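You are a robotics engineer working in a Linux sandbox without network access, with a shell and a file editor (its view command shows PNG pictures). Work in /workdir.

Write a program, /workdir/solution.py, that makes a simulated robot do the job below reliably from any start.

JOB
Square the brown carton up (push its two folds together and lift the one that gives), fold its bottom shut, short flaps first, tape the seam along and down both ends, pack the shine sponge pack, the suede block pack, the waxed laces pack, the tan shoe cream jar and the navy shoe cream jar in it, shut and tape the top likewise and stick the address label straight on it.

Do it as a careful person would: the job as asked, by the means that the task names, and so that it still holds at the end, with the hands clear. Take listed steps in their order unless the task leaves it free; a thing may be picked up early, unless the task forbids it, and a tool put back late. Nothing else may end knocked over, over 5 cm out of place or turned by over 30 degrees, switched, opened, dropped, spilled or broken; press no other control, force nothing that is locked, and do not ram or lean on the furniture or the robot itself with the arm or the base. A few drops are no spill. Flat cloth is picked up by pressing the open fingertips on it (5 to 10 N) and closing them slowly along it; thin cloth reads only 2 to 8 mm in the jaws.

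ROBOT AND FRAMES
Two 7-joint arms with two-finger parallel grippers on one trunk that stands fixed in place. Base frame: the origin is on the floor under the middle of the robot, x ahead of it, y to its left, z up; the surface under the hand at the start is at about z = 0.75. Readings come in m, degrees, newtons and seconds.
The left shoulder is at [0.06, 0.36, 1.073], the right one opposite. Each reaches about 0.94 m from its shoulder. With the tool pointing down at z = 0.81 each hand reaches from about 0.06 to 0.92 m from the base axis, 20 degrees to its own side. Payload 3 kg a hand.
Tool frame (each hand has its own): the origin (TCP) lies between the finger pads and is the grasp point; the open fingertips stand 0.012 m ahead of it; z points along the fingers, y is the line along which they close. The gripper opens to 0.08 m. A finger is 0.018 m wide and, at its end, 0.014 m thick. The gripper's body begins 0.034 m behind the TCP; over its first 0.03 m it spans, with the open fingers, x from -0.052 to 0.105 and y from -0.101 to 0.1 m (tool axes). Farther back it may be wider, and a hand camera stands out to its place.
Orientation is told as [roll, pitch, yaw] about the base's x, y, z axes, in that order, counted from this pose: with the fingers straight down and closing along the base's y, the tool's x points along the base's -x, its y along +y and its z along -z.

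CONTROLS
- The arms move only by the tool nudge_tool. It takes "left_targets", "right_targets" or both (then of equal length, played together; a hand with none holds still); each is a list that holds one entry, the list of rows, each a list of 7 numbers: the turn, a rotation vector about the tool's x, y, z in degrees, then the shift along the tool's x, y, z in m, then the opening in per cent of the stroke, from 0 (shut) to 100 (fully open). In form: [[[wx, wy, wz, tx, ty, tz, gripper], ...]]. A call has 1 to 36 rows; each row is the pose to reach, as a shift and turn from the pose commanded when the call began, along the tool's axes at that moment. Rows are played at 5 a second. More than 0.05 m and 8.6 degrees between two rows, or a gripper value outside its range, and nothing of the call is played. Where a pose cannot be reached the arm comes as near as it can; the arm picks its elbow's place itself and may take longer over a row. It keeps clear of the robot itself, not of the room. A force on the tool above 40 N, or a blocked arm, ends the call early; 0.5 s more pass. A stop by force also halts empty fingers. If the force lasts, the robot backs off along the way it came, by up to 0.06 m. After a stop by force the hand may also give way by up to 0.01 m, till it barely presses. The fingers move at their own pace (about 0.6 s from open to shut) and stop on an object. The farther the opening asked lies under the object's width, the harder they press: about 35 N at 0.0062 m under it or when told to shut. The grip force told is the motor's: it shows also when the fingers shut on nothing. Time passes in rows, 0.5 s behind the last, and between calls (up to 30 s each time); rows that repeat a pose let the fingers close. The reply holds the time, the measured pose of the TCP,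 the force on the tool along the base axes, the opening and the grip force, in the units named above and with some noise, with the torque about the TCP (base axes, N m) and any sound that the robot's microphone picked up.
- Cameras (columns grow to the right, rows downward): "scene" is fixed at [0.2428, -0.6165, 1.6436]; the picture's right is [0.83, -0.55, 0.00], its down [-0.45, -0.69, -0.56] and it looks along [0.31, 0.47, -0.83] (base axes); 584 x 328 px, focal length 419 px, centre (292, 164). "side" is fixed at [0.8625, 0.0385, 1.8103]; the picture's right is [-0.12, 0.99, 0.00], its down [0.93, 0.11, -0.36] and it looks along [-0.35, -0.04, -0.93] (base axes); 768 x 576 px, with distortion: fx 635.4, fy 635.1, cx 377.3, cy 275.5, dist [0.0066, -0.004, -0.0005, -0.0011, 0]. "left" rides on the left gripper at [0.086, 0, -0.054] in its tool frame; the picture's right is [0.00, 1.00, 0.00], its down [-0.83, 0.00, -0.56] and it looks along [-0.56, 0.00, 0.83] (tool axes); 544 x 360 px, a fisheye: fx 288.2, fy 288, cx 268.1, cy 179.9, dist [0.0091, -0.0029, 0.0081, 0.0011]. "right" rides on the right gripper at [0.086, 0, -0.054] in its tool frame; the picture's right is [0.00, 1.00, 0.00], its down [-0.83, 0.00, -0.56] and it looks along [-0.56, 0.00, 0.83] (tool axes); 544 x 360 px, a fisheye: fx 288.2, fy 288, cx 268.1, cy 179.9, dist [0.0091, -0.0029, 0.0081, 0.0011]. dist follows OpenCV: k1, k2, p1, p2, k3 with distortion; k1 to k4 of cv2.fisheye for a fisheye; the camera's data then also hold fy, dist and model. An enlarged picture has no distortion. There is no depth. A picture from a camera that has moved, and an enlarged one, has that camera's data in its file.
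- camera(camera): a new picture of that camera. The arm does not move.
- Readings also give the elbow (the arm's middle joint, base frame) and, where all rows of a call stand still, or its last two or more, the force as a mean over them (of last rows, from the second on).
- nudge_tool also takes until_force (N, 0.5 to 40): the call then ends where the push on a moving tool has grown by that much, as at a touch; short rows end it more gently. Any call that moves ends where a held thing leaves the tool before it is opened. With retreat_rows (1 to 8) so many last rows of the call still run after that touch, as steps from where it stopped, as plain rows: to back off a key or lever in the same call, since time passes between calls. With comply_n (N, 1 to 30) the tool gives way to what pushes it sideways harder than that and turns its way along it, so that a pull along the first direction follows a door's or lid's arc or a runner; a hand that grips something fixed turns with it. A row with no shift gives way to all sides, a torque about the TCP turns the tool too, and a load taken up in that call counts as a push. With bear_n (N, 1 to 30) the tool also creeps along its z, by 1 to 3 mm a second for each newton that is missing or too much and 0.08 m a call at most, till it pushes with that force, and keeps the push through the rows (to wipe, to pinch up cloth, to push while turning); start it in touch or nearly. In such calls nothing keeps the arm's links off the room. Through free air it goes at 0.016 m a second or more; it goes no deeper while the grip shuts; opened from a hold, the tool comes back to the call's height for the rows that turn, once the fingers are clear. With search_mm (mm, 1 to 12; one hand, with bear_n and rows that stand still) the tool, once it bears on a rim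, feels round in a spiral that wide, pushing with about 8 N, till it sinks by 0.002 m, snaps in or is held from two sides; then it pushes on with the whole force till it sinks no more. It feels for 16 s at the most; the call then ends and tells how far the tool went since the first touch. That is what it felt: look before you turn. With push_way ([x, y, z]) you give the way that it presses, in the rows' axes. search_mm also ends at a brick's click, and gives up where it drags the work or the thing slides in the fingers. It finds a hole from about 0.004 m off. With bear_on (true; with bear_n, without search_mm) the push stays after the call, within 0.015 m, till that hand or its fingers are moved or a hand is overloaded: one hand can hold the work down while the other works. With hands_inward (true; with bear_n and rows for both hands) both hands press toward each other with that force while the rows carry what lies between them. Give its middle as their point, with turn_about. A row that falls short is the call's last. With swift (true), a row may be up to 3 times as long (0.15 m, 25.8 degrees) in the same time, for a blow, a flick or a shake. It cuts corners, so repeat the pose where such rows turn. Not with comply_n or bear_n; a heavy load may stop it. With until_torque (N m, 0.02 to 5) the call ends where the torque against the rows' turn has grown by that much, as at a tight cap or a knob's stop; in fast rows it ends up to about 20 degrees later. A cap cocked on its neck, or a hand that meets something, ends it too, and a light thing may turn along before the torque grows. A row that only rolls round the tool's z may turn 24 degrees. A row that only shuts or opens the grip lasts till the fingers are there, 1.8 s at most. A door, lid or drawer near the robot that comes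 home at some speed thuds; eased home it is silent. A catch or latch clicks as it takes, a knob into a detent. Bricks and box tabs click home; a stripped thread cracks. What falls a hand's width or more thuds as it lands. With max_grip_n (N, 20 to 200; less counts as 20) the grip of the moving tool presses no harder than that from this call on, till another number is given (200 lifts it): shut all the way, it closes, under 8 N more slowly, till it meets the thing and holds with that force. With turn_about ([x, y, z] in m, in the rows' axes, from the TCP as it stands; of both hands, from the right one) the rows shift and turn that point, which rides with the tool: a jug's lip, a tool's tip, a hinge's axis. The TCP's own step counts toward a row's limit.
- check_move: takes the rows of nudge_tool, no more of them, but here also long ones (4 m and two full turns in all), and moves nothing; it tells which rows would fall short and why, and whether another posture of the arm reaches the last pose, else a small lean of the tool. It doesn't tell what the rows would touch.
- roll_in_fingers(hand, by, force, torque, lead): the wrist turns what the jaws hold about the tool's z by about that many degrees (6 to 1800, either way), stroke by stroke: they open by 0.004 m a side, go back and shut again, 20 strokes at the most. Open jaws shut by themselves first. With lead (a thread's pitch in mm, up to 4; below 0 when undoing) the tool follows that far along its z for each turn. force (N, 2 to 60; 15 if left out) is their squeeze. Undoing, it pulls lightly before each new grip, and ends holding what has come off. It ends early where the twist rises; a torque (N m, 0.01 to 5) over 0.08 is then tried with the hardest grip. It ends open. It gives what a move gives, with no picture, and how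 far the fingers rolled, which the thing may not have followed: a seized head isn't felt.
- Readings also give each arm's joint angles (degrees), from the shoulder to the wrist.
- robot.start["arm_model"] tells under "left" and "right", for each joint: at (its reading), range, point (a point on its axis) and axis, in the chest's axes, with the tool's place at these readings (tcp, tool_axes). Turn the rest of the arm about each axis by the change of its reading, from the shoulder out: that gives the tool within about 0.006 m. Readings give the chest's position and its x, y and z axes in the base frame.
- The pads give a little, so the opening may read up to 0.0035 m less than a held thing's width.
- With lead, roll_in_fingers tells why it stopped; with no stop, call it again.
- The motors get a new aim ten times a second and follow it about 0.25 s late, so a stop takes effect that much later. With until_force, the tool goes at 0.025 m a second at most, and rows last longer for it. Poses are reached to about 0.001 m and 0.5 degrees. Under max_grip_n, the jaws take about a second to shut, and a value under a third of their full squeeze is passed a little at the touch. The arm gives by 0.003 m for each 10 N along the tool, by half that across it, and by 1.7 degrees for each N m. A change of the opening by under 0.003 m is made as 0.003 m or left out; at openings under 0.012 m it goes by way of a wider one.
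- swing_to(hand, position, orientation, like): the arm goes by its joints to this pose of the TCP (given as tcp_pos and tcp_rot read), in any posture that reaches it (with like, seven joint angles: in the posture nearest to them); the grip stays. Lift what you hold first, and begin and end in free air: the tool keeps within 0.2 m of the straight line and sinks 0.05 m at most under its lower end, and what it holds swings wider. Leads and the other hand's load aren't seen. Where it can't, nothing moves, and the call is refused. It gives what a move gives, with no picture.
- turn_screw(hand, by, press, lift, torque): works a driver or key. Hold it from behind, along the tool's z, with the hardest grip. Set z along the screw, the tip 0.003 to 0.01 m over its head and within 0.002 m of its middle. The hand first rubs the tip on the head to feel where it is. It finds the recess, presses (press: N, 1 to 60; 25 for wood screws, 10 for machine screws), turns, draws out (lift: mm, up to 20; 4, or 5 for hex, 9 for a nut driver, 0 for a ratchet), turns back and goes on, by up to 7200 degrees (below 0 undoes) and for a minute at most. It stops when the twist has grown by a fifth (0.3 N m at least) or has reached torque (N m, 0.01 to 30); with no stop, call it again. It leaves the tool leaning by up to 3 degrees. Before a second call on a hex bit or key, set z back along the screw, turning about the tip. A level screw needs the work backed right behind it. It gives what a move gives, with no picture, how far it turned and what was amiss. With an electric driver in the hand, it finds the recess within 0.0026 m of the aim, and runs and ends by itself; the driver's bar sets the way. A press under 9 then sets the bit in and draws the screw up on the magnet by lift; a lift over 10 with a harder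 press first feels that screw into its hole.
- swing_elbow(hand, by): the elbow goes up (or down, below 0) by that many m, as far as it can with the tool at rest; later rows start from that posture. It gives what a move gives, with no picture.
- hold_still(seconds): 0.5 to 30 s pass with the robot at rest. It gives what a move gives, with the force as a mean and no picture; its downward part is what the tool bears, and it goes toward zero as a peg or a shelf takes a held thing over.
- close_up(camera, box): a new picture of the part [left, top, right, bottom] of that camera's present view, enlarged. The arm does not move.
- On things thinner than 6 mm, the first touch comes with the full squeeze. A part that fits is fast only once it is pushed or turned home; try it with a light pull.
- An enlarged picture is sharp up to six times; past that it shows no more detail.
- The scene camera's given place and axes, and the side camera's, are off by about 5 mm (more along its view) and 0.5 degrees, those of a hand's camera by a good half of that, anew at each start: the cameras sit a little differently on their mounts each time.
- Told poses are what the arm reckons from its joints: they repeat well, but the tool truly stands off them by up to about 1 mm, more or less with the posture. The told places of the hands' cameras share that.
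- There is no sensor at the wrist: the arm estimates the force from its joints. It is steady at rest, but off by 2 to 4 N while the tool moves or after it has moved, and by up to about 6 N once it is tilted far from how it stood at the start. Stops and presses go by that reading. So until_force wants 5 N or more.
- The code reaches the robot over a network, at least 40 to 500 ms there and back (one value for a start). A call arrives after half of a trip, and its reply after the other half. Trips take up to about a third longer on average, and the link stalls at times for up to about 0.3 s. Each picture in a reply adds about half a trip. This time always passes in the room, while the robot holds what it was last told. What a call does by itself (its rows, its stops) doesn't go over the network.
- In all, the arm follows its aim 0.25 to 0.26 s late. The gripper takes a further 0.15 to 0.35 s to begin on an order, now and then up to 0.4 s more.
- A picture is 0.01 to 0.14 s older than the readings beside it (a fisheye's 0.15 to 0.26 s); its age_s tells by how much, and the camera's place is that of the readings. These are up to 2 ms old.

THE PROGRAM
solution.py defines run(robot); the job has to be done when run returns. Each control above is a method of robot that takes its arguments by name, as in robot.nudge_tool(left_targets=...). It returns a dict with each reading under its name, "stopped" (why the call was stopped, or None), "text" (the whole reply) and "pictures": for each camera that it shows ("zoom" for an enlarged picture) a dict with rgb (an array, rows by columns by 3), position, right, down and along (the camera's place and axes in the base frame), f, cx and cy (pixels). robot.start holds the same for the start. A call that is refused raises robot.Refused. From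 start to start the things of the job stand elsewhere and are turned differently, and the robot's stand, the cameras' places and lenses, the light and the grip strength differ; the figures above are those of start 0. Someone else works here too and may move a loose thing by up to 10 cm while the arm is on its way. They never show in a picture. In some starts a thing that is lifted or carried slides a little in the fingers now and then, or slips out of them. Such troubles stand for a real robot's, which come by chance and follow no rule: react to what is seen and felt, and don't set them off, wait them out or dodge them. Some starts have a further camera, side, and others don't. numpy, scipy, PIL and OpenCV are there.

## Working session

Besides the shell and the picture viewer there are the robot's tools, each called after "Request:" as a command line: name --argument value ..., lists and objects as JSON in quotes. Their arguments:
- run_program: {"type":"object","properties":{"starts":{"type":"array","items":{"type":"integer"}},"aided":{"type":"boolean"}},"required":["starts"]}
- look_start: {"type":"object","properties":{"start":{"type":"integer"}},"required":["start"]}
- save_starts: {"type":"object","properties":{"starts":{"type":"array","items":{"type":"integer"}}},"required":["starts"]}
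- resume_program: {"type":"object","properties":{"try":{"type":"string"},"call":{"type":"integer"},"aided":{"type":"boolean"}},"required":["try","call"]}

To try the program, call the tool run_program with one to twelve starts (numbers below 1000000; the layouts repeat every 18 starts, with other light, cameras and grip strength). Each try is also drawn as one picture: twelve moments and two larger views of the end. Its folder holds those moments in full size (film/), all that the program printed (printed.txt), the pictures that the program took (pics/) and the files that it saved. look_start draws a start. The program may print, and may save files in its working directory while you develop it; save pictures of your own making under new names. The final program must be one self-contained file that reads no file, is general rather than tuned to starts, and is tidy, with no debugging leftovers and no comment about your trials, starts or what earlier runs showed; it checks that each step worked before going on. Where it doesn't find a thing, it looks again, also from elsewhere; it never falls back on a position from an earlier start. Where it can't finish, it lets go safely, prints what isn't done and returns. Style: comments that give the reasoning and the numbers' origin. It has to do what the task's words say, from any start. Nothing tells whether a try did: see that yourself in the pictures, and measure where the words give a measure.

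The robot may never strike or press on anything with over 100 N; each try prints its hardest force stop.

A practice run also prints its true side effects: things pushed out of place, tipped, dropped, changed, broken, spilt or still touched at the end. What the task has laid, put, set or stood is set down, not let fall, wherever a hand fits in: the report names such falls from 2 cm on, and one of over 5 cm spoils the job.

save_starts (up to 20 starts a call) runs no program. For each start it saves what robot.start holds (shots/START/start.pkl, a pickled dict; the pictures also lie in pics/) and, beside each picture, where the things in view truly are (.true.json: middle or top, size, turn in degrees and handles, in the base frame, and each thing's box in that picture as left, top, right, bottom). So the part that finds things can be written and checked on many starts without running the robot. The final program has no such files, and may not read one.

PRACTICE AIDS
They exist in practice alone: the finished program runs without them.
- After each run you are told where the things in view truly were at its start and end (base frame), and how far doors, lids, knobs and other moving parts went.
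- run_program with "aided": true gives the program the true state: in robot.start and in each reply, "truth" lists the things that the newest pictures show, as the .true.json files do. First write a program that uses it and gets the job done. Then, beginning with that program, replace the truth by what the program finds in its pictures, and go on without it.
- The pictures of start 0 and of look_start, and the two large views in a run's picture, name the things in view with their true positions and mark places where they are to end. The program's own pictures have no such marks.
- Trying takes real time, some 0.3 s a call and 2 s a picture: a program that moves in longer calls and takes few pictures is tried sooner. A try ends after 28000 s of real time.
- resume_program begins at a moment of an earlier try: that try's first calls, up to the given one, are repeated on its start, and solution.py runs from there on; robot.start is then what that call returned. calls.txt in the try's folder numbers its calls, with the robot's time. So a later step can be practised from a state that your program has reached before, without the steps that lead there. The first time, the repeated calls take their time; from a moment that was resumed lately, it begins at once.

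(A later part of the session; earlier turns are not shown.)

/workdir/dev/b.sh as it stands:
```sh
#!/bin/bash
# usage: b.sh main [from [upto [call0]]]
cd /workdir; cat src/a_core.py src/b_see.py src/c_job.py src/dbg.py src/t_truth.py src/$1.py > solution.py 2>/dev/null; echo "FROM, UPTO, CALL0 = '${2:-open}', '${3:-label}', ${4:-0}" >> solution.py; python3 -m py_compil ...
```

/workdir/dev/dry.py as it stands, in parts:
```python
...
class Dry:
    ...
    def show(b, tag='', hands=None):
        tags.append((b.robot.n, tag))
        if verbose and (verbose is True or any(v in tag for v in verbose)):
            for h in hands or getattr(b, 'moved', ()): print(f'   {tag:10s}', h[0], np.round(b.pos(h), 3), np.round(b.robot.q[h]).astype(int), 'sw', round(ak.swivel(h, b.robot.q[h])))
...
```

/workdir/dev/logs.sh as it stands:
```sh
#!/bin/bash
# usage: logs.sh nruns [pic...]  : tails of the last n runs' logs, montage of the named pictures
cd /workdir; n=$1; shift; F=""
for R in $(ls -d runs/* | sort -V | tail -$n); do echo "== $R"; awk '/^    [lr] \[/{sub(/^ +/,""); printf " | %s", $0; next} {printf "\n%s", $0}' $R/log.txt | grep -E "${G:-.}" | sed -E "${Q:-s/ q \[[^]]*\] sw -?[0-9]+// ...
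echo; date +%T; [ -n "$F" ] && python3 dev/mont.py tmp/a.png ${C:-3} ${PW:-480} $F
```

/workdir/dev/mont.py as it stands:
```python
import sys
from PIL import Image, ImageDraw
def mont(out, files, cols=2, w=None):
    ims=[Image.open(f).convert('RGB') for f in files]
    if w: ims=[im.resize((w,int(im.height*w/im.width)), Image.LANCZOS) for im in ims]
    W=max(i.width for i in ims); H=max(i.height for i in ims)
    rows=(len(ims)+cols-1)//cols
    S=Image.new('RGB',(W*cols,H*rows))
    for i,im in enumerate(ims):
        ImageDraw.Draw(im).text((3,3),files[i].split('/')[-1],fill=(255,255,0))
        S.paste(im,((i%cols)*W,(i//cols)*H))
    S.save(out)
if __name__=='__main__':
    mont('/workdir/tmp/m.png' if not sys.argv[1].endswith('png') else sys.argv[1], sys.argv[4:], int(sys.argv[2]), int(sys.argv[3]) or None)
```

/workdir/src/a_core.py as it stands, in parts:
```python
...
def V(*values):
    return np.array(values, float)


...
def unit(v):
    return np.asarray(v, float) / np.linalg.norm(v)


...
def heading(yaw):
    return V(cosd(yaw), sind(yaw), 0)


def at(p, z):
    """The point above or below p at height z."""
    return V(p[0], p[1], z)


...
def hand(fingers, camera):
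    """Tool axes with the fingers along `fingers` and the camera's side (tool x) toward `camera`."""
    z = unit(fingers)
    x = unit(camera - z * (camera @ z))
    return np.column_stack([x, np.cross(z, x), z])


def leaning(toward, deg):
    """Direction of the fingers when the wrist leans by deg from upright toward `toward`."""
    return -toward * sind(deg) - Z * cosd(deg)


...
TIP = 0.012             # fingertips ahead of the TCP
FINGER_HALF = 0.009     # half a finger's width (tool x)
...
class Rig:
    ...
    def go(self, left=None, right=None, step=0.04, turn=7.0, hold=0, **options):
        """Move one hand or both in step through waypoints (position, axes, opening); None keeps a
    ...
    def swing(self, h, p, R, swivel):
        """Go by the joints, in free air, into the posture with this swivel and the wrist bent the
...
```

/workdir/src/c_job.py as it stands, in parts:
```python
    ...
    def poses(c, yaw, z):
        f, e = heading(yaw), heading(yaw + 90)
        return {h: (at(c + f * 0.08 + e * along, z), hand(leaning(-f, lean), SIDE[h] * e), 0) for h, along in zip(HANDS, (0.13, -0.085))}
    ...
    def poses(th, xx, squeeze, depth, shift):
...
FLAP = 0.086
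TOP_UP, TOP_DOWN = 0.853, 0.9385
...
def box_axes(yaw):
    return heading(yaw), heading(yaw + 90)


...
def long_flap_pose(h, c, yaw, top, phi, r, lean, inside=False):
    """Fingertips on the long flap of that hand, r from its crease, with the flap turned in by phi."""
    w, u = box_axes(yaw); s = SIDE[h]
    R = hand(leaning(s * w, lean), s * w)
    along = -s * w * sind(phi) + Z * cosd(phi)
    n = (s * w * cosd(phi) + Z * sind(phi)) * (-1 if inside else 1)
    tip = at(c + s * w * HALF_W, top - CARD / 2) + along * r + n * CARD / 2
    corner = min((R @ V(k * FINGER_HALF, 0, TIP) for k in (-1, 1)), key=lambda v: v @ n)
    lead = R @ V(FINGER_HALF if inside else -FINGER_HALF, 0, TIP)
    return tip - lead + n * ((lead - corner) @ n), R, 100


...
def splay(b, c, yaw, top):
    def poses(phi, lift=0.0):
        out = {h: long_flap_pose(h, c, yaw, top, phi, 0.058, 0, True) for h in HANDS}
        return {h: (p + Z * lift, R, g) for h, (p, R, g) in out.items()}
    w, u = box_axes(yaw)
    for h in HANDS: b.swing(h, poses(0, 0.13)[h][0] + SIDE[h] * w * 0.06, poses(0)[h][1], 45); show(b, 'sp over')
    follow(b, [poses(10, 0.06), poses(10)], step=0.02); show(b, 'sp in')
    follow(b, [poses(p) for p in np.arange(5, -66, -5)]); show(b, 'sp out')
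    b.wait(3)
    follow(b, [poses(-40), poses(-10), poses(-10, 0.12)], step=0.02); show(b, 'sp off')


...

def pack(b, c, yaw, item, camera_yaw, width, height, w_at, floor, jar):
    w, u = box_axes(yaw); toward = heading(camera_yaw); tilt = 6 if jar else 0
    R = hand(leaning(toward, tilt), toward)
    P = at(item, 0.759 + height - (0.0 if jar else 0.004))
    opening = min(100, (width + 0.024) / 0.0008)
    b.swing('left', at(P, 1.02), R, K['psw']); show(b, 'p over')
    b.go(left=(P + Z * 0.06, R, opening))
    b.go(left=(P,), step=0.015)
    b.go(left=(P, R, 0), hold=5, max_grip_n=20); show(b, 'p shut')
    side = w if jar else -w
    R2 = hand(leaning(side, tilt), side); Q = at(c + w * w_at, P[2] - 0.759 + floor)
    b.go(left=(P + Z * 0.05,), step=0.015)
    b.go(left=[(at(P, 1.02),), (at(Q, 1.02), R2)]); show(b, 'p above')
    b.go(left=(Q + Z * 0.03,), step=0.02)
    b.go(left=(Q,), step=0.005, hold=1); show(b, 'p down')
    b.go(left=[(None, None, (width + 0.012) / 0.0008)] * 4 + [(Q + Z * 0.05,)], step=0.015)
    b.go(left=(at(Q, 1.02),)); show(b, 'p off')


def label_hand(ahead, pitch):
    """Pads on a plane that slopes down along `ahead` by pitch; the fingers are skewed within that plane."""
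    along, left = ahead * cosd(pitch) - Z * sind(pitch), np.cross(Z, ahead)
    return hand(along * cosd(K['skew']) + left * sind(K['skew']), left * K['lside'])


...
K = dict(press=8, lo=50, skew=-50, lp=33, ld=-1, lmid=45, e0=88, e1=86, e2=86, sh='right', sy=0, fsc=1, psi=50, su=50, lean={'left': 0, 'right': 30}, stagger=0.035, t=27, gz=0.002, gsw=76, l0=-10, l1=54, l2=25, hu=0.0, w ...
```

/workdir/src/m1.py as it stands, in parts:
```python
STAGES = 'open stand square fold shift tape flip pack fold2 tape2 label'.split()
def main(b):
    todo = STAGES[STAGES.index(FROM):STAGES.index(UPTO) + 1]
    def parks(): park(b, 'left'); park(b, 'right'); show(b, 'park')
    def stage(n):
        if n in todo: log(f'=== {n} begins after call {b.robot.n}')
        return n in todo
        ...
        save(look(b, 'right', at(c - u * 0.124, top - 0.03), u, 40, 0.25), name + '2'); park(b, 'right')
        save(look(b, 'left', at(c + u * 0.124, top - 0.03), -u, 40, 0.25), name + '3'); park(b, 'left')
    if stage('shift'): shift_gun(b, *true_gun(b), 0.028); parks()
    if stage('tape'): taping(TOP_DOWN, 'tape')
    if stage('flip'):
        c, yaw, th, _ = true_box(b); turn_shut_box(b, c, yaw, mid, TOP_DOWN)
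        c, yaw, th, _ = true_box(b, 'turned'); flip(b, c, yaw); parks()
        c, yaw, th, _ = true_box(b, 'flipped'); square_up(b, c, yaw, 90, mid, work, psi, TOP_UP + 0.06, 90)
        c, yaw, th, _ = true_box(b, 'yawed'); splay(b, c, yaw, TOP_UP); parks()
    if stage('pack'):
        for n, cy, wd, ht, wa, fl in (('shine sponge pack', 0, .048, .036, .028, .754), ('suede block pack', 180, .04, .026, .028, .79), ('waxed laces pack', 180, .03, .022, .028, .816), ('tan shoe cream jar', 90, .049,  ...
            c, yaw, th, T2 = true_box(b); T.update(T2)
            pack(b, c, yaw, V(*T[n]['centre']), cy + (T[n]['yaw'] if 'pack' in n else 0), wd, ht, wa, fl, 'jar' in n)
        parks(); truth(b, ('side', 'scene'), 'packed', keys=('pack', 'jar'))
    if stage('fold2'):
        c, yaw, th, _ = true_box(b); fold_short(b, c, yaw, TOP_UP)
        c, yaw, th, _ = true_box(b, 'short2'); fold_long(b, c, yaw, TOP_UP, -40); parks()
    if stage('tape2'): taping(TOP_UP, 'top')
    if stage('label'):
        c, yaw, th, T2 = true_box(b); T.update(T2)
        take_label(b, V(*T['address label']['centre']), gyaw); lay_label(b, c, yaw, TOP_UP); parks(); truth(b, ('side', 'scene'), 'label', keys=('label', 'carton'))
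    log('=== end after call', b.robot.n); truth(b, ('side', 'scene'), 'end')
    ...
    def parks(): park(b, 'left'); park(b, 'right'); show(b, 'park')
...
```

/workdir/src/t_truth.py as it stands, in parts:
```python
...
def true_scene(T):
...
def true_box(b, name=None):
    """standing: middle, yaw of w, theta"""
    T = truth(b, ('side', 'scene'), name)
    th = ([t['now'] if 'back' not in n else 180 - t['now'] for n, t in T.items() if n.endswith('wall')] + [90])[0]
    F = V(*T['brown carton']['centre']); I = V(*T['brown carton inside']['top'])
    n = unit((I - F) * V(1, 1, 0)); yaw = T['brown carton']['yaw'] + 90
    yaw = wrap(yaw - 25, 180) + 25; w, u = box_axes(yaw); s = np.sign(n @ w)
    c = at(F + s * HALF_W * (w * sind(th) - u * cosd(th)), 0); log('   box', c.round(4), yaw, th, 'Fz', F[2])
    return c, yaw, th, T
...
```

View /workdir/tmp/a.png

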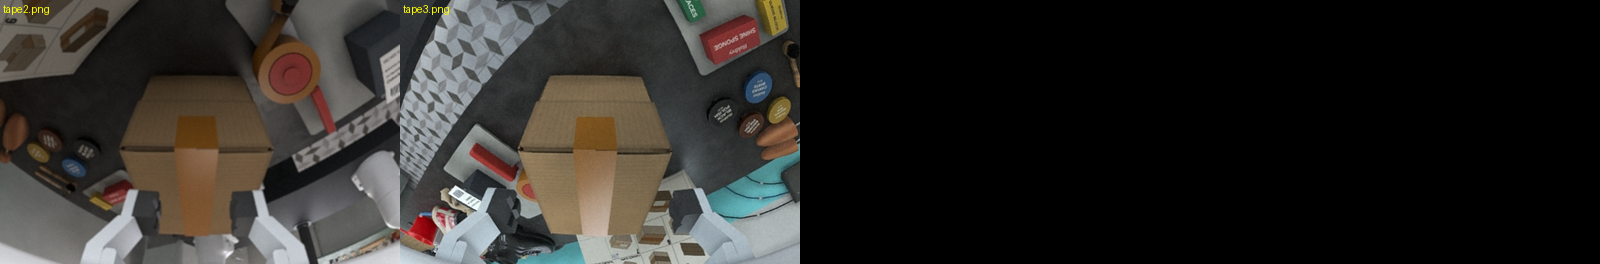

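```bash
cd /workdir; python3 - <<'E'
s=open('src/t_truth.py').read()
s=s.replace("""    F = V(*T['brown carton']['centre']); I = V(*T['brown carton inside']['top'])
    n = unit((I - F) * V(1, 1, 0)); yaw""","""    F = V(*T['brown carton']['centre']); yaw""").replace("s = np.sign(n @ w)","s = 1 if F[2] > 0.85 else -1")
open('src/t_truth.py','w').write(s)
s=open('src/c_job.py').read()
s=s.replace("""    corner = min((R @ V(k""","""    if not inside and phi < -lean:      # the flap's free edge meets the side of the fingers
        return tip + (along + R[:, 2]) * (FLAP - r) - R @ V(-FINGER_HALF, 0, TIP), R, 100
    corner = min((R @ V(k""")
s=s.replace("np.arange(5, -66, -5)]","np.arange(5, -86, -5)]").replace("[poses(-40), poses(-10), poses(-10, 0.12)]","[poses(-60), poses(-35), poses(-10, 0.12)]")
i=s.index('def pack(b'); j=s.index('def label_hand')
s=s[:i]+'''def pack(b, c, yaw, item, camera_yaw, width, height, w_in, w_at, bottom, jar):
    w, u = box_axes(yaw); toward = heading(camera_yaw); tilt = 7 if jar else 0
    R = hand(leaning(toward, tilt), toward)
    ahead = 0.003 if jar else 0.005     # the fingers take it this far off its middle, toward the camera
    P = at(item + toward * ahead, 0.759 + height + TIP - (0.010 if jar else 0.016))
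    opening = min(100, (width + 0.024) / 0.0008)
    b.swing('left', at(P, 1.02), R, K['psw']); show(b, 'p over')
    b.go(left=(P + Z * 0.06, R, opening))
    b.go(left=(P,), step=0.015)
    b.go(left=(P, R, 0), hold=5, max_grip_n=20); show(b, 'p shut')
    side = w if jar else -w
    R2 = hand(leaning(side, tilt), side); Q = at(c + w * w_at + side * ahead, P[2] - 0.759 + bottom); Q0 = Q + w * (w_in - w_at)
    b.go(left=(P + Z * 0.05,), step=0.015)
    b.go(left=[(at(P, 1.02),), (at(Q0, 1.02), R2)]); show(b, 'p above')
    b.go(left=(Q0 + Z * 0.05,), step=0.02)
    b.go(left=[(Q0 + Z * 0.011,), (Q + Z * 0.003,), (Q,)], step=0.005, hold=1); show(b, 'p down')
    b.go(left=[(None, None, (width + 0.012) / 0.0008)] * 4 + [(Q + Z * 0.05,)], step=0.015)
    b.go(left=(at(Q, 1.02),)); show(b, 'p off')


GOODS = (('shine sponge pack', 0, .048, .036, .022, .032, .754), ('suede block pack', 180, .04, .026, .028, .032, .79), ('waxed laces pack', 180, .03, .022, .026, .032, .816),
         ('tan shoe cream jar', 90, .049, .04, -.054, -.047, .771), ('navy shoe cream jar', 90, .049, .04, -.052, -.048, .7945))


'''+s[j:]
open('src/c_job.py','w').write(s)
s=open('src/m1.py').read()
import re
s=re.sub(r"for n, cy, wd, ht, wa, fl in \(\('shine.*\)\):","for n, cy, *rest in GOODS:",s)
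s=s.replace("wd, ht, wa, fl, 'jar' in n)","*rest, 'jar' in n)").replace("TOP_UP, -40)","TOP_UP, -60)")
s=s.replace("""        c, yaw, th, _ = true_box(b, 'yawed'); splay(b, c, yaw, TOP_UP); parks()
""","""    if stage('splay'):
        c, yaw, th, _ = true_box(b, 'yawed'); splay(b, c, yaw, TOP_UP); parks()
""").replace("flip pack fold2 tape2 label'.split()\ndef","flip splay pack fold2 tape2 label'.split()\ndef")
s=s.replace("c, yaw, th, T2 = true_box(b); T.update(T2)\n            pack","c, yaw, th, T2 = true_box(b, 'p' + n[:3]); T.update(T2)\n            pack")
open('src/m1.py','w').write(s)
E
grep -n "sq off\|yawed" runs/052_start5/log.txt | cut -c1-80; dev/b.sh m1 splay label 180
```

```text
120:[179] sq yawed t=436.9 
123:[180] sq off t=440.0 
built m1 splay label 180
```

Request:
resume_program --try "runs/052_start5" --call 180 --aided true

```text
start 5: the program crashed; ended at 443 s after 4 calls; force stops 0; side effects: none; picture: runs/053_start5/film.png
truly, at the start (base frame, m): brown carton middle [0.538, 0.111, 0.752], turned -91.0 degrees; shine sponge pack middle [0.554, 0.326, 0.777], turned -96.0 degrees; brown carton inside top [0.494, 0.112, 0.838], turned -91.0 degrees; suede block pack middle [0.555, 0.431, 0.772], turned 0.0 degrees; waxed laces pack middle [0.447, 0.289, 0.77], turned -3.0 degrees; tan shoe cream jar middle [0.436, 0.448, 0.779], turned -93.0 degrees; navy shoe cream jar middle [0.431, 0.368, 0.779], turned -93.0 degrees; address label middle [0.506, -0.399, 0.834], turned -88.0 degrees; brown carton back top flap middle [0.628, -0.061, 0.762], turned to 0.0 degrees (shut 90.0, open 0.0); brown carton back wall middle [0.534, -0.059, 0.762], turned to 178.0 degrees (shut 90.0, open 0.0); order board middle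 [0.499, 0.369, 0.754], turned -93.0 degrees; brown carton front top flap middle [0.632, 0.109, 0.752], turned to 0.0 degrees (shut 90.0, open 0.0); brown carton left top flap middle [0.629, 0.144, 0.759], turned to 0.0 degrees (shut 90.0, open 0.0); red tape gun middle [0.576, -0.24, 0.788], turned 2.0 degrees; brown carton back bottom flap middle [0.441, -0.057, 0.762], turned to 0.0 degrees (shut 90.0, open 0.0); brown carton left wall middle [0.539, 0.146, 0.759], turned to 2.0 degrees (shut 90.0, open 0.0)
truly, at the end (base frame, m): brown carton middle [0.637, 0.077, 0.802], turned -41.0 degrees; shine sponge pack middle [0.554, 0.327, 0.777], turned -96.0 degrees; brown carton inside top [0.58, 0.011, 0.758], turned -41.0 degrees; suede block pack middle [0.555, 0.432, 0.772], turned 0.0 degrees; waxed laces pack middle [0.447, 0.29, 0.77], turned -3.0 degrees; tan shoe cream jar middle [0.436, 0.449, 0.779], turned -93.0 degrees; navy shoe cream jar middle [0.431, 0.369, 0.779], turned -93.0 degrees; address label middle [0.506, -0.399, 0.834], turned -88.0 degrees; brown carton right top flap middle [0.673, -0.069, 0.892], turned to -0.1 degrees (shut 90.0, open 0.0); brown carton left top flap middle [0.488, 0.09, 0.892], turned to -0.2 degrees (shut 90.0, open 0.0); brown carton back top flap middle [0.525, -0.055, 0.896], turned to 0.9 degrees (shut 90.0, open 0.0); brown carton front top flap middle [0.636, 0.077, 0.896], turned to 0.5 degrees (shut 90.0, open 0.0); brown carton right wall middle [0.673, -0.069, 0.802], turned to 89.4 degrees (shut 90.0, open 0.0); brown carton left wall middle [0.488, 0.09, 0.802], turned to 89.4 degrees (shut 90.0, open 0.0); brown carton back wall middle [0.525, -0.056, 0.802], turned to 90.6 degrees (shut 90.0, open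 0.0); brown carton right bottom flap middle [0.64, -0.041, 0.756], turned to 89.9 degrees (shut 90.0, open 0.0)
truly, parts that move: brown carton back top flap turns from 90 (shut) to 0 (open) degrees: 0 at the start, 0 to 1.1 on the way, 0.9 at the end; brown carton back wall turns from 90 (shut) to 0 (open) degrees: 178 at the start, 90.6 to 178 on the way, 90.6 at the end; brown carton front top flap turns from 90 (shut) to 0 (open) degrees: 0 at the start, 0 to 1.2 on the way, 0.5 at the end; brown carton left top flap turns from 90 (shut) to 0 (open) degrees: 0 at the start, -0.5 to 0 on the way, -0.2 at the end; brown carton back bottom flap turns from 90 (shut) to 0 (open) degrees: 0 at the start, 0 to 90.3 on the way, 90.1 at the end; brown carton left wall turns from 90 (shut) to 0 (open) degrees: 2 at the start, 2 to 89.4 on the way, 89.4 at the end; brown carton left bottom flap turns from 90 (shut) to 0 (open) degrees: 90.4 at the start, 89.9 to 90.4 on the way, 89.9 at the end; brown carton front bottom flap turns from 90 (shut) to 0 (open) degrees: 47.6 at the start, 47.6 to 90.3 on the way, 90.2 at the end
Traceback (most recent call last):
  File "solution.py", line 658, in run
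    try: main(b)
         ~~~~^^^
  File "solution.py", line 699, in main
    handle, gyaw, right, left = true_scene(T)
                                ~~~~~~~~~~^^^
  File "solution.py", line 668, in true_scene
    O = T['order board']; y2 = O['yaw'] + 90
        ~^^^^^^^^^^^^^^^
KeyError: 'order board'
```

```bash
cd /workdir; G='^(===|MISS|ABORT|\[[0-9]+\] (t |p [sd]|sp|fs|fl|l |BL|SW|h2? press|truth.*(pack|label|top)))' N=150 W=230 C=4 PW=400 dev/logs.sh 1 pnav packed short2 top0 top2 top3 label abort
```

```text
== runs/053_start5

10:59:33
```

View /workdir/tmp/a.png

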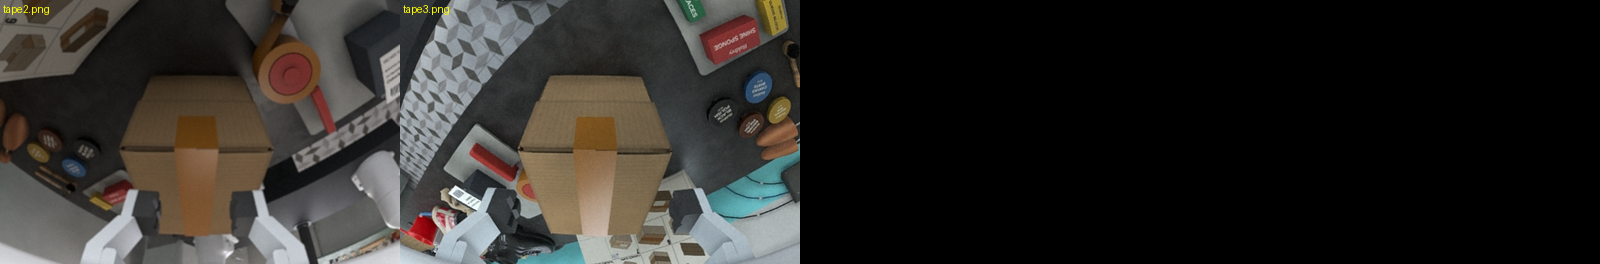

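```bash
cd /workdir; sed -i 's|^cd /workdir; n=\$1|cd /workdir; rm -f tmp/a.png; n=$1|' dev/logs.sh; python3 - <<'E'
s=open('src/m1.py').read()
s=s.replace("""    handle, gyaw, right, left = true_scene(T)
    near = min(handle[0] - 0.09, T['order board']['centre'][0] - 0.1125)
    work = V(max(0.58,""","""    T.setdefault('order board', dict(centre=[0.499, 0.369, 0.754], yaw=-93)); handle, gyaw, right, left = true_scene(T)
    near = min(handle[0] - 0.09, T['order board']['centre'][0] - 0.1125)
    work = V(max(0.58,""")
open('src/m1.py','w').write(s)
E
dev/b.sh m1 splay label 180
```

```text
built m1 splay label 180
```

Request:
resume_program --try "runs/052_start5" --call 180 --aided true

```text
start 5: the program ran to its end; ended at 720 s after 117 calls; force stops 1, the hardest at 45 N; side effects: gun is still touched; carton front top is still touched; picture: runs/054_start5/film.png
truly, at the start (base frame, m): brown carton middle [0.538, 0.111, 0.752], turned -91.0 degrees; shine sponge pack middle [0.554, 0.326, 0.777], turned -96.0 degrees; brown carton inside top [0.494, 0.112, 0.838], turned -91.0 degrees; suede block pack middle [0.555, 0.431, 0.772], turned 0.0 degrees; waxed laces pack middle [0.447, 0.289, 0.77], turned -3.0 degrees; tan shoe cream jar middle [0.436, 0.448, 0.779], turned -93.0 degrees; navy shoe cream jar middle [0.431, 0.368, 0.779], turned -93.0 degrees; address label middle [0.506, -0.399, 0.834], turned -88.0 degrees; brown carton back top flap middle [0.628, -0.061, 0.762], turned to 0.0 degrees (shut 90.0, open 0.0); brown carton back wall middle [0.534, -0.059, 0.762], turned to 178.0 degrees (shut 90.0, open 0.0); order board middle [0.499, 0.369, 0.754], turned -93.0 degrees; brown carton front top flap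 middle [0.632, 0.109, 0.752], turned to 0.0 degrees (shut 90.0, open 0.0); brown carton left top flap middle [0.629, 0.144, 0.759], turned to 0.0 degrees (shut 90.0, open 0.0); red tape gun middle [0.576, -0.24, 0.788], turned 2.0 degrees; brown carton back bottom flap middle [0.441, -0.057, 0.762], turned to 0.0 degrees (shut 90.0, open 0.0); brown carton left wall middle [0.539, 0.146, 0.759], turned to 2.0 degrees (shut 90.0, open 0.0)
truly, at the end (base frame, m): brown carton middle [0.725, 0.182, 0.802], turned -40.0 degrees; shine sponge pack middle [0.691, 0.139, 0.771], turned -130.0 degrees; suede block pack middle [0.691, 0.14, 0.802], turned 49.0 degrees; waxed laces pack middle [0.695, 0.145, 0.826], turned 50.0 degrees; tan shoe cream jar middle [0.636, 0.074, 0.774], turned -133.0 degrees; navy shoe cream jar middle [0.647, 0.089, 0.814], turned -137.0 degrees; address label middle [0.506, -0.399, 0.834], turned -88.0 degrees; brown carton left top flap middle [0.61, 0.166, 0.848], turned to 91.4 degrees (shut 90.0, open 0.0); red tape gun middle [0.857, -0.051, 1.012], turned 139.0 degrees; brown carton front top flap middle [0.722, 0.178, 0.896], turned to 7.6 degrees (shut 90.0, open 0.0); brown carton back top flap middle [0.594, 0.023, 0.881], turned to -50.2 degrees (shut 90.0, open 0.0); brown carton back wall middle [0.615, 0.048, 0.803], turned to 90.6 degrees (shut 90.0, open 0.0); brown carton left bottom flap middle [0.61, 0.166, 0.755], turned to 89.7 degrees (shut 90.0, open 0.0); brown carton right top flap middle [0.73, 0.064, 0.849], turned to 90.5 degrees (shut 90.0, open 0.0); brown carton back bottom flap middle [0.643, 0.081, 0.752], turned to 90.0 degrees (shut 90.0, open 0.0); brown carton front bottom flap middle [0.698, 0.149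, 0.752], turned to 90.0 degrees (shut 90.0, open 0.0)
truly, parts that move: brown carton back top flap turns from 90 (shut) to 0 (open) degrees: 0 at the start, -85.6 to 0.9 on the way, -50.2 at the end; brown carton back wall turns from 90 (shut) to 0 (open) degrees: 178 at the start, 90.6 to 178 on the way, 90.6 at the end; brown carton front top flap turns from 90 (shut) to 0 (open) degrees: 0 at the start, -84.7 to 7.6 on the way, 7.6 at the end; brown carton left top flap turns from 90 (shut) to 0 (open) degrees: 0 at the start, -0.2 to 151.8 on the way, 91.4 at the end; brown carton back bottom flap turns from 90 (shut) to 0 (open) degrees: 0 at the start, 0 to 90.1 on the way, 90 at the end; brown carton left wall turns from 90 (shut) to 0 (open) degrees: 2 at the start, 2 to 89.4 on the way, 89.4 at the end; brown carton right top flap turns from 90 (shut) to 0 (open) degrees: -0.1 at the start, -0.5 to 151.4 on the way, 90.5 at the end; brown carton right wall turns from 90 (shut) to 0 (open) degrees: 89.4 at the start, 89.4 to 89.4 on the way, 89.4 at the end
ABORT a move did not get through (stopped in row 9 (left hand): the force on the tool passed its limit at 45 N (the readings are from after the stop); the commanded pose is now the measured one)
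```

```bash
cd /workdir; G='^(===|MISS|ABORT|\[[0-9]+\] (t |p [sd]|sp|fs|fl|l |BL|SW|h2? press|truth.*(pack|label|top)))' N=150 W=230 C=4 PW=400 dev/logs.sh 1 pnav packed short2 top0 top2 top3 label abort
```

```text
== runs/054_start5
=== splay begins after call 184
[186] truth: C@[0.637,0.077,0.802] y-41.0 t90; inside@[0.58,0.011,0.758] y-41.0 tNone; right top=-0; left top=-0; back top=1; front top=0; right wall=89; left wall=89; back wall=91; right bot=90
[187] sp over | l [0.669,0.114,1.051] [0,0,-131] F [-1,-1,1] T [0.1,0.0,-0.1] w 0.04
[188] sp over | r [0.491,-0.091,1.05] [0,0,49] F [1,0,1] T [0.2,0.1,-0.1] w 0.0403
[189] sp in | l [0.623,0.061,0.919] [0,0,-131] F [0,-2,1] T [0.2,-0.0,0.0] w 0.08 | r [0.536,-0.038,0.919] [0,0,49] F [2,-1,1] T [0.3,0.3,0.1] w 0.08
[190] sp out | l [0.668,0.113,0.872] [0,0,-131] F [-2,-4,5] T [0.0,0.0,0.1] w 0.08 | r [0.491,-0.089,0.872] [0,0,49] F [2,1,6] T [0.3,0.2,0.0] w 0.08
[192] sp off | l [0.636,0.077,1.04] [0,0,-131] F [1,0,0] T [0.0,0.2,-0.2] w 0.08 | r [0.523,-0.053,1.041] [0,0,49] F [2,-1,0] T [-0.1,0.1,0.1] w 0.08
=== pack begins after call 194
[196] truth: C@[0.638,0.076,0.802] y-41.0 t90; inside@[0.58,0.011,0.758] y-41.0 tNone; left top=-0
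[200] p shut | l [0.554,0.322,0.79] [0,0,84] F [0,-1,0] T [0.1,0.1,0.1] w 0.0467
[204] p down | l [0.599,0.03,0.786] [0,0,49] F [0,-1,0] T [0.2,0.1,0.0] w 0.0467
[208] truth: C@[0.638,0.076,0.802] y-41.0 t90; inside@[0.58,0.011,0.758] y-41.0 tNone; front top=-48; left top=-0; right top=-0; back top=-48; back wall=91; left wall=89; right wall=89; front bot=90
[212] p shut | l [0.55,0.432,0.781] [0,0,0] F [0,-2,1] T [0.1,0.1,-0.0] w 0.0396
[216] p down | l [0.598,0.032,0.812] [0,0,49] F [0,-2,1] T [0.1,-0.0,0.0] w 0.0396
[220] truth: C@[0.638,0.076,0.802] y-41.0 t90; inside@[0.58,0.011,0.758] y-41.0 tNone; front top=-48; left top=-0; right top=-0; back top=-48; back wall=91; left wall=89; right wall=89; front bot=90
[224] p shut | l [0.442,0.29,0.777] [0,0,-3] F [0,-1,2] T [0.1,0.1,0.1] w 0.0292
[228] p down | l [0.598,0.031,0.836] [0,0,49] F [0,0,4] T [0.1,0.1,0.1] w 0.0292
[232] truth: C@[0.638,0.076,0.802] y-41.0 t90; inside@[0.58,0.011,0.758] y-41.0 tNone; front top=-48; left top=-0; right top=-0; back top=-48; back wall=91; left wall=89; right wall=89; front bot=90
[236] p shut | l [0.436,0.452,0.801] [0,-7,-90] F [1,-2,0] T [0.2,0.1,-0.1] w 0.0483
[240] p down | l [0.551,-0.022,0.813] [0,-7,-131] F [0,-2,0] T [0.1,0.1,0.1] w 0.0483
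[244] truth: C@[0.638,0.076,0.802] y-41.0 t90; inside@[0.58,0.011,0.758] y-41.0 tNone; back top=-48; left top=-0; right top=-0; front top=-48; back wall=91; left wall=89; right wall=89; back bot=90
[248] p shut | l [0.431,0.372,0.801] [0,-7,-90] F [1,-2,1] T [0.2,0.1,-0.1] w 0.0483
[252] p down | l [0.55,-0.023,0.837] [0,-7,-131] F [0,-1,-1] T [0.1,0.0,0.0] w 0.0481
[258] truth: shine sponge pack@[0.602,0.034,0.772] y-131.0 t0; suede block pack@[0.602,0.035,0.803] y49.0 t0; waxed laces pack@[0.601,0.034,0.827] y49.0 t0; tan shoe cream jar@[0.549,-0.025,0.773] y-134.0 t0; navy shoe cream jar@[
=== fold2 begins after call 258
[260] truth: C@[0.638,0.076,0.802] y-41.0 t90; inside@[0.58,0.011,0.758] y-41.0 tNone; left top=-0
[261] fs over | l [0.433,0.139,0.998] [0,0,-131] F [1,-1,0] T [0.1,0.3,-0.1] w 0.0612
[262] fs over | r [0.729,-0.119,0.998] [0,0,49] F [1,-1,0] T [0.3,0.1,0.1] w 0.08
[264] fs beside | l [0.434,0.138,0.899] [2,0,-131] F [0,-1,10] T [-0.4,-0.5,0.1] w 0.08 | r [0.729,-0.118,0.899] [1,0,49] F [1,-2,9] T [0.6,0.5,0.1] w 0.08
[265] fs level | l [0.476,0.101,0.861] [1,0,-131] F [-1,3,9] T [-0.0,-0.1,0.2] w 0.0796 | r [0.686,-0.082,0.863] [0,0,49] F [2,-3,10] T [0.3,0.5,0.2] w 0.0798
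[266] fs under | l [0.473,0.104,0.829] [1,0,-131] F [3,-3,3] T [0.0,-0.1,0.0] w 0.08 | r [0.689,-0.083,0.83] [0,0,49] F [-3,2,5] T [0.1,0.3,0.2] w 0.08
[268] truth: C@[0.638,0.077,0.802] y-41.0 t90; inside@[0.581,0.011,0.758] y-41.0 tNone; left wall=89; right wall=89; left top=152; right top=151; left bot=90; right bot=90; back bot=90
[270] fs off | l [0.448,0.126,0.988] [0,0,-131] F [1,-2,0] T [0.2,0.1,-0.2] w 0.08 | r [0.713,-0.105,0.988] [0,0,49] F [1,-1,-1] T [0.2,-0.0,0.1] w 0.08
[272] truth: C@[0.638,0.077,0.802] y-41.0 t90; inside@[0.58,0.011,0.758] y-41.0 tNone; left top=92; right top=91; left wall=89; right wall=89; back top=-48; front top=-48; left bot=90; right bot=90
[273] fl over | l [0.667,0.165,1.008] [0,0,-131] F [0,0,1] T [-0.1,0.0,-0.1] w 0.08
[274] fl over | r [0.499,-0.135,1.005] [0,-30,49] F [3,-1,-1] T [0.1,0.4,0.4] w 0.08
[275] fl beside | l [0.669,0.167,0.882] [0,0,-131] F [5,5,10] T [-0.1,0.3,0.1] w 0.08 | r [0.498,-0.137,0.876] [0,-30,49] F [-3,-8,4] T [0.3,0.4,0.4] w 0.0798
[277] fl shut | l [0.586,0.073,0.866] [0,0,-131] F [-1,-1,0] T [0.0,0.0,0.1] w 0.08 | r [0.571,-0.053,0.869] [0,-30,49] F [0,-3,3] T [0.3,0.3,0.6] w 0.0798
[279] truth: C@[0.718,0.176,0.802] y-40.0 t90; back top=-86; back wall=91; left top=91; back bot=90; left wall=89; right top=91; left bot=90; front top=6; front bot=90
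[280] fl off | l [0.606,0.096,0.965] [0,0,-131] F [0,-1,1] T [0.0,-0.0,-0.2] w 0.08 | r [0.55,-0.075,0.968] [0,-30,49] F [2,0,-2] T [0.1,0.2,0.0] w 0.08
=== tape2 begins after call 282
[284] truth: C@[0.718,0.176,0.802] y-40.0 t90; front top=6; left top=91; left wall=89
[295] BLOCKEDstopped in row 9 (left hand): the force on the tool passed its limit at 45 N (the readings | l [0.61,0.152,0.9] [8,-24,-43] F [2,-3,16] T [1.2,-0.3,0.1] w 0.08
ABORT Blocked('a move did not get through (stopped in row 9 (left hand): the force on the tool passed its limit at 45 N (the readings are from after the stop); the commanded pose is now the measured one)')
[297] truth: C@[0.725,0.182,0.802] y-40.0 t90; left top=91; left wall=89; front top=8; back top=-50; back wall=91; left bot=90; right top=90; back bot=90

11:06:08
```

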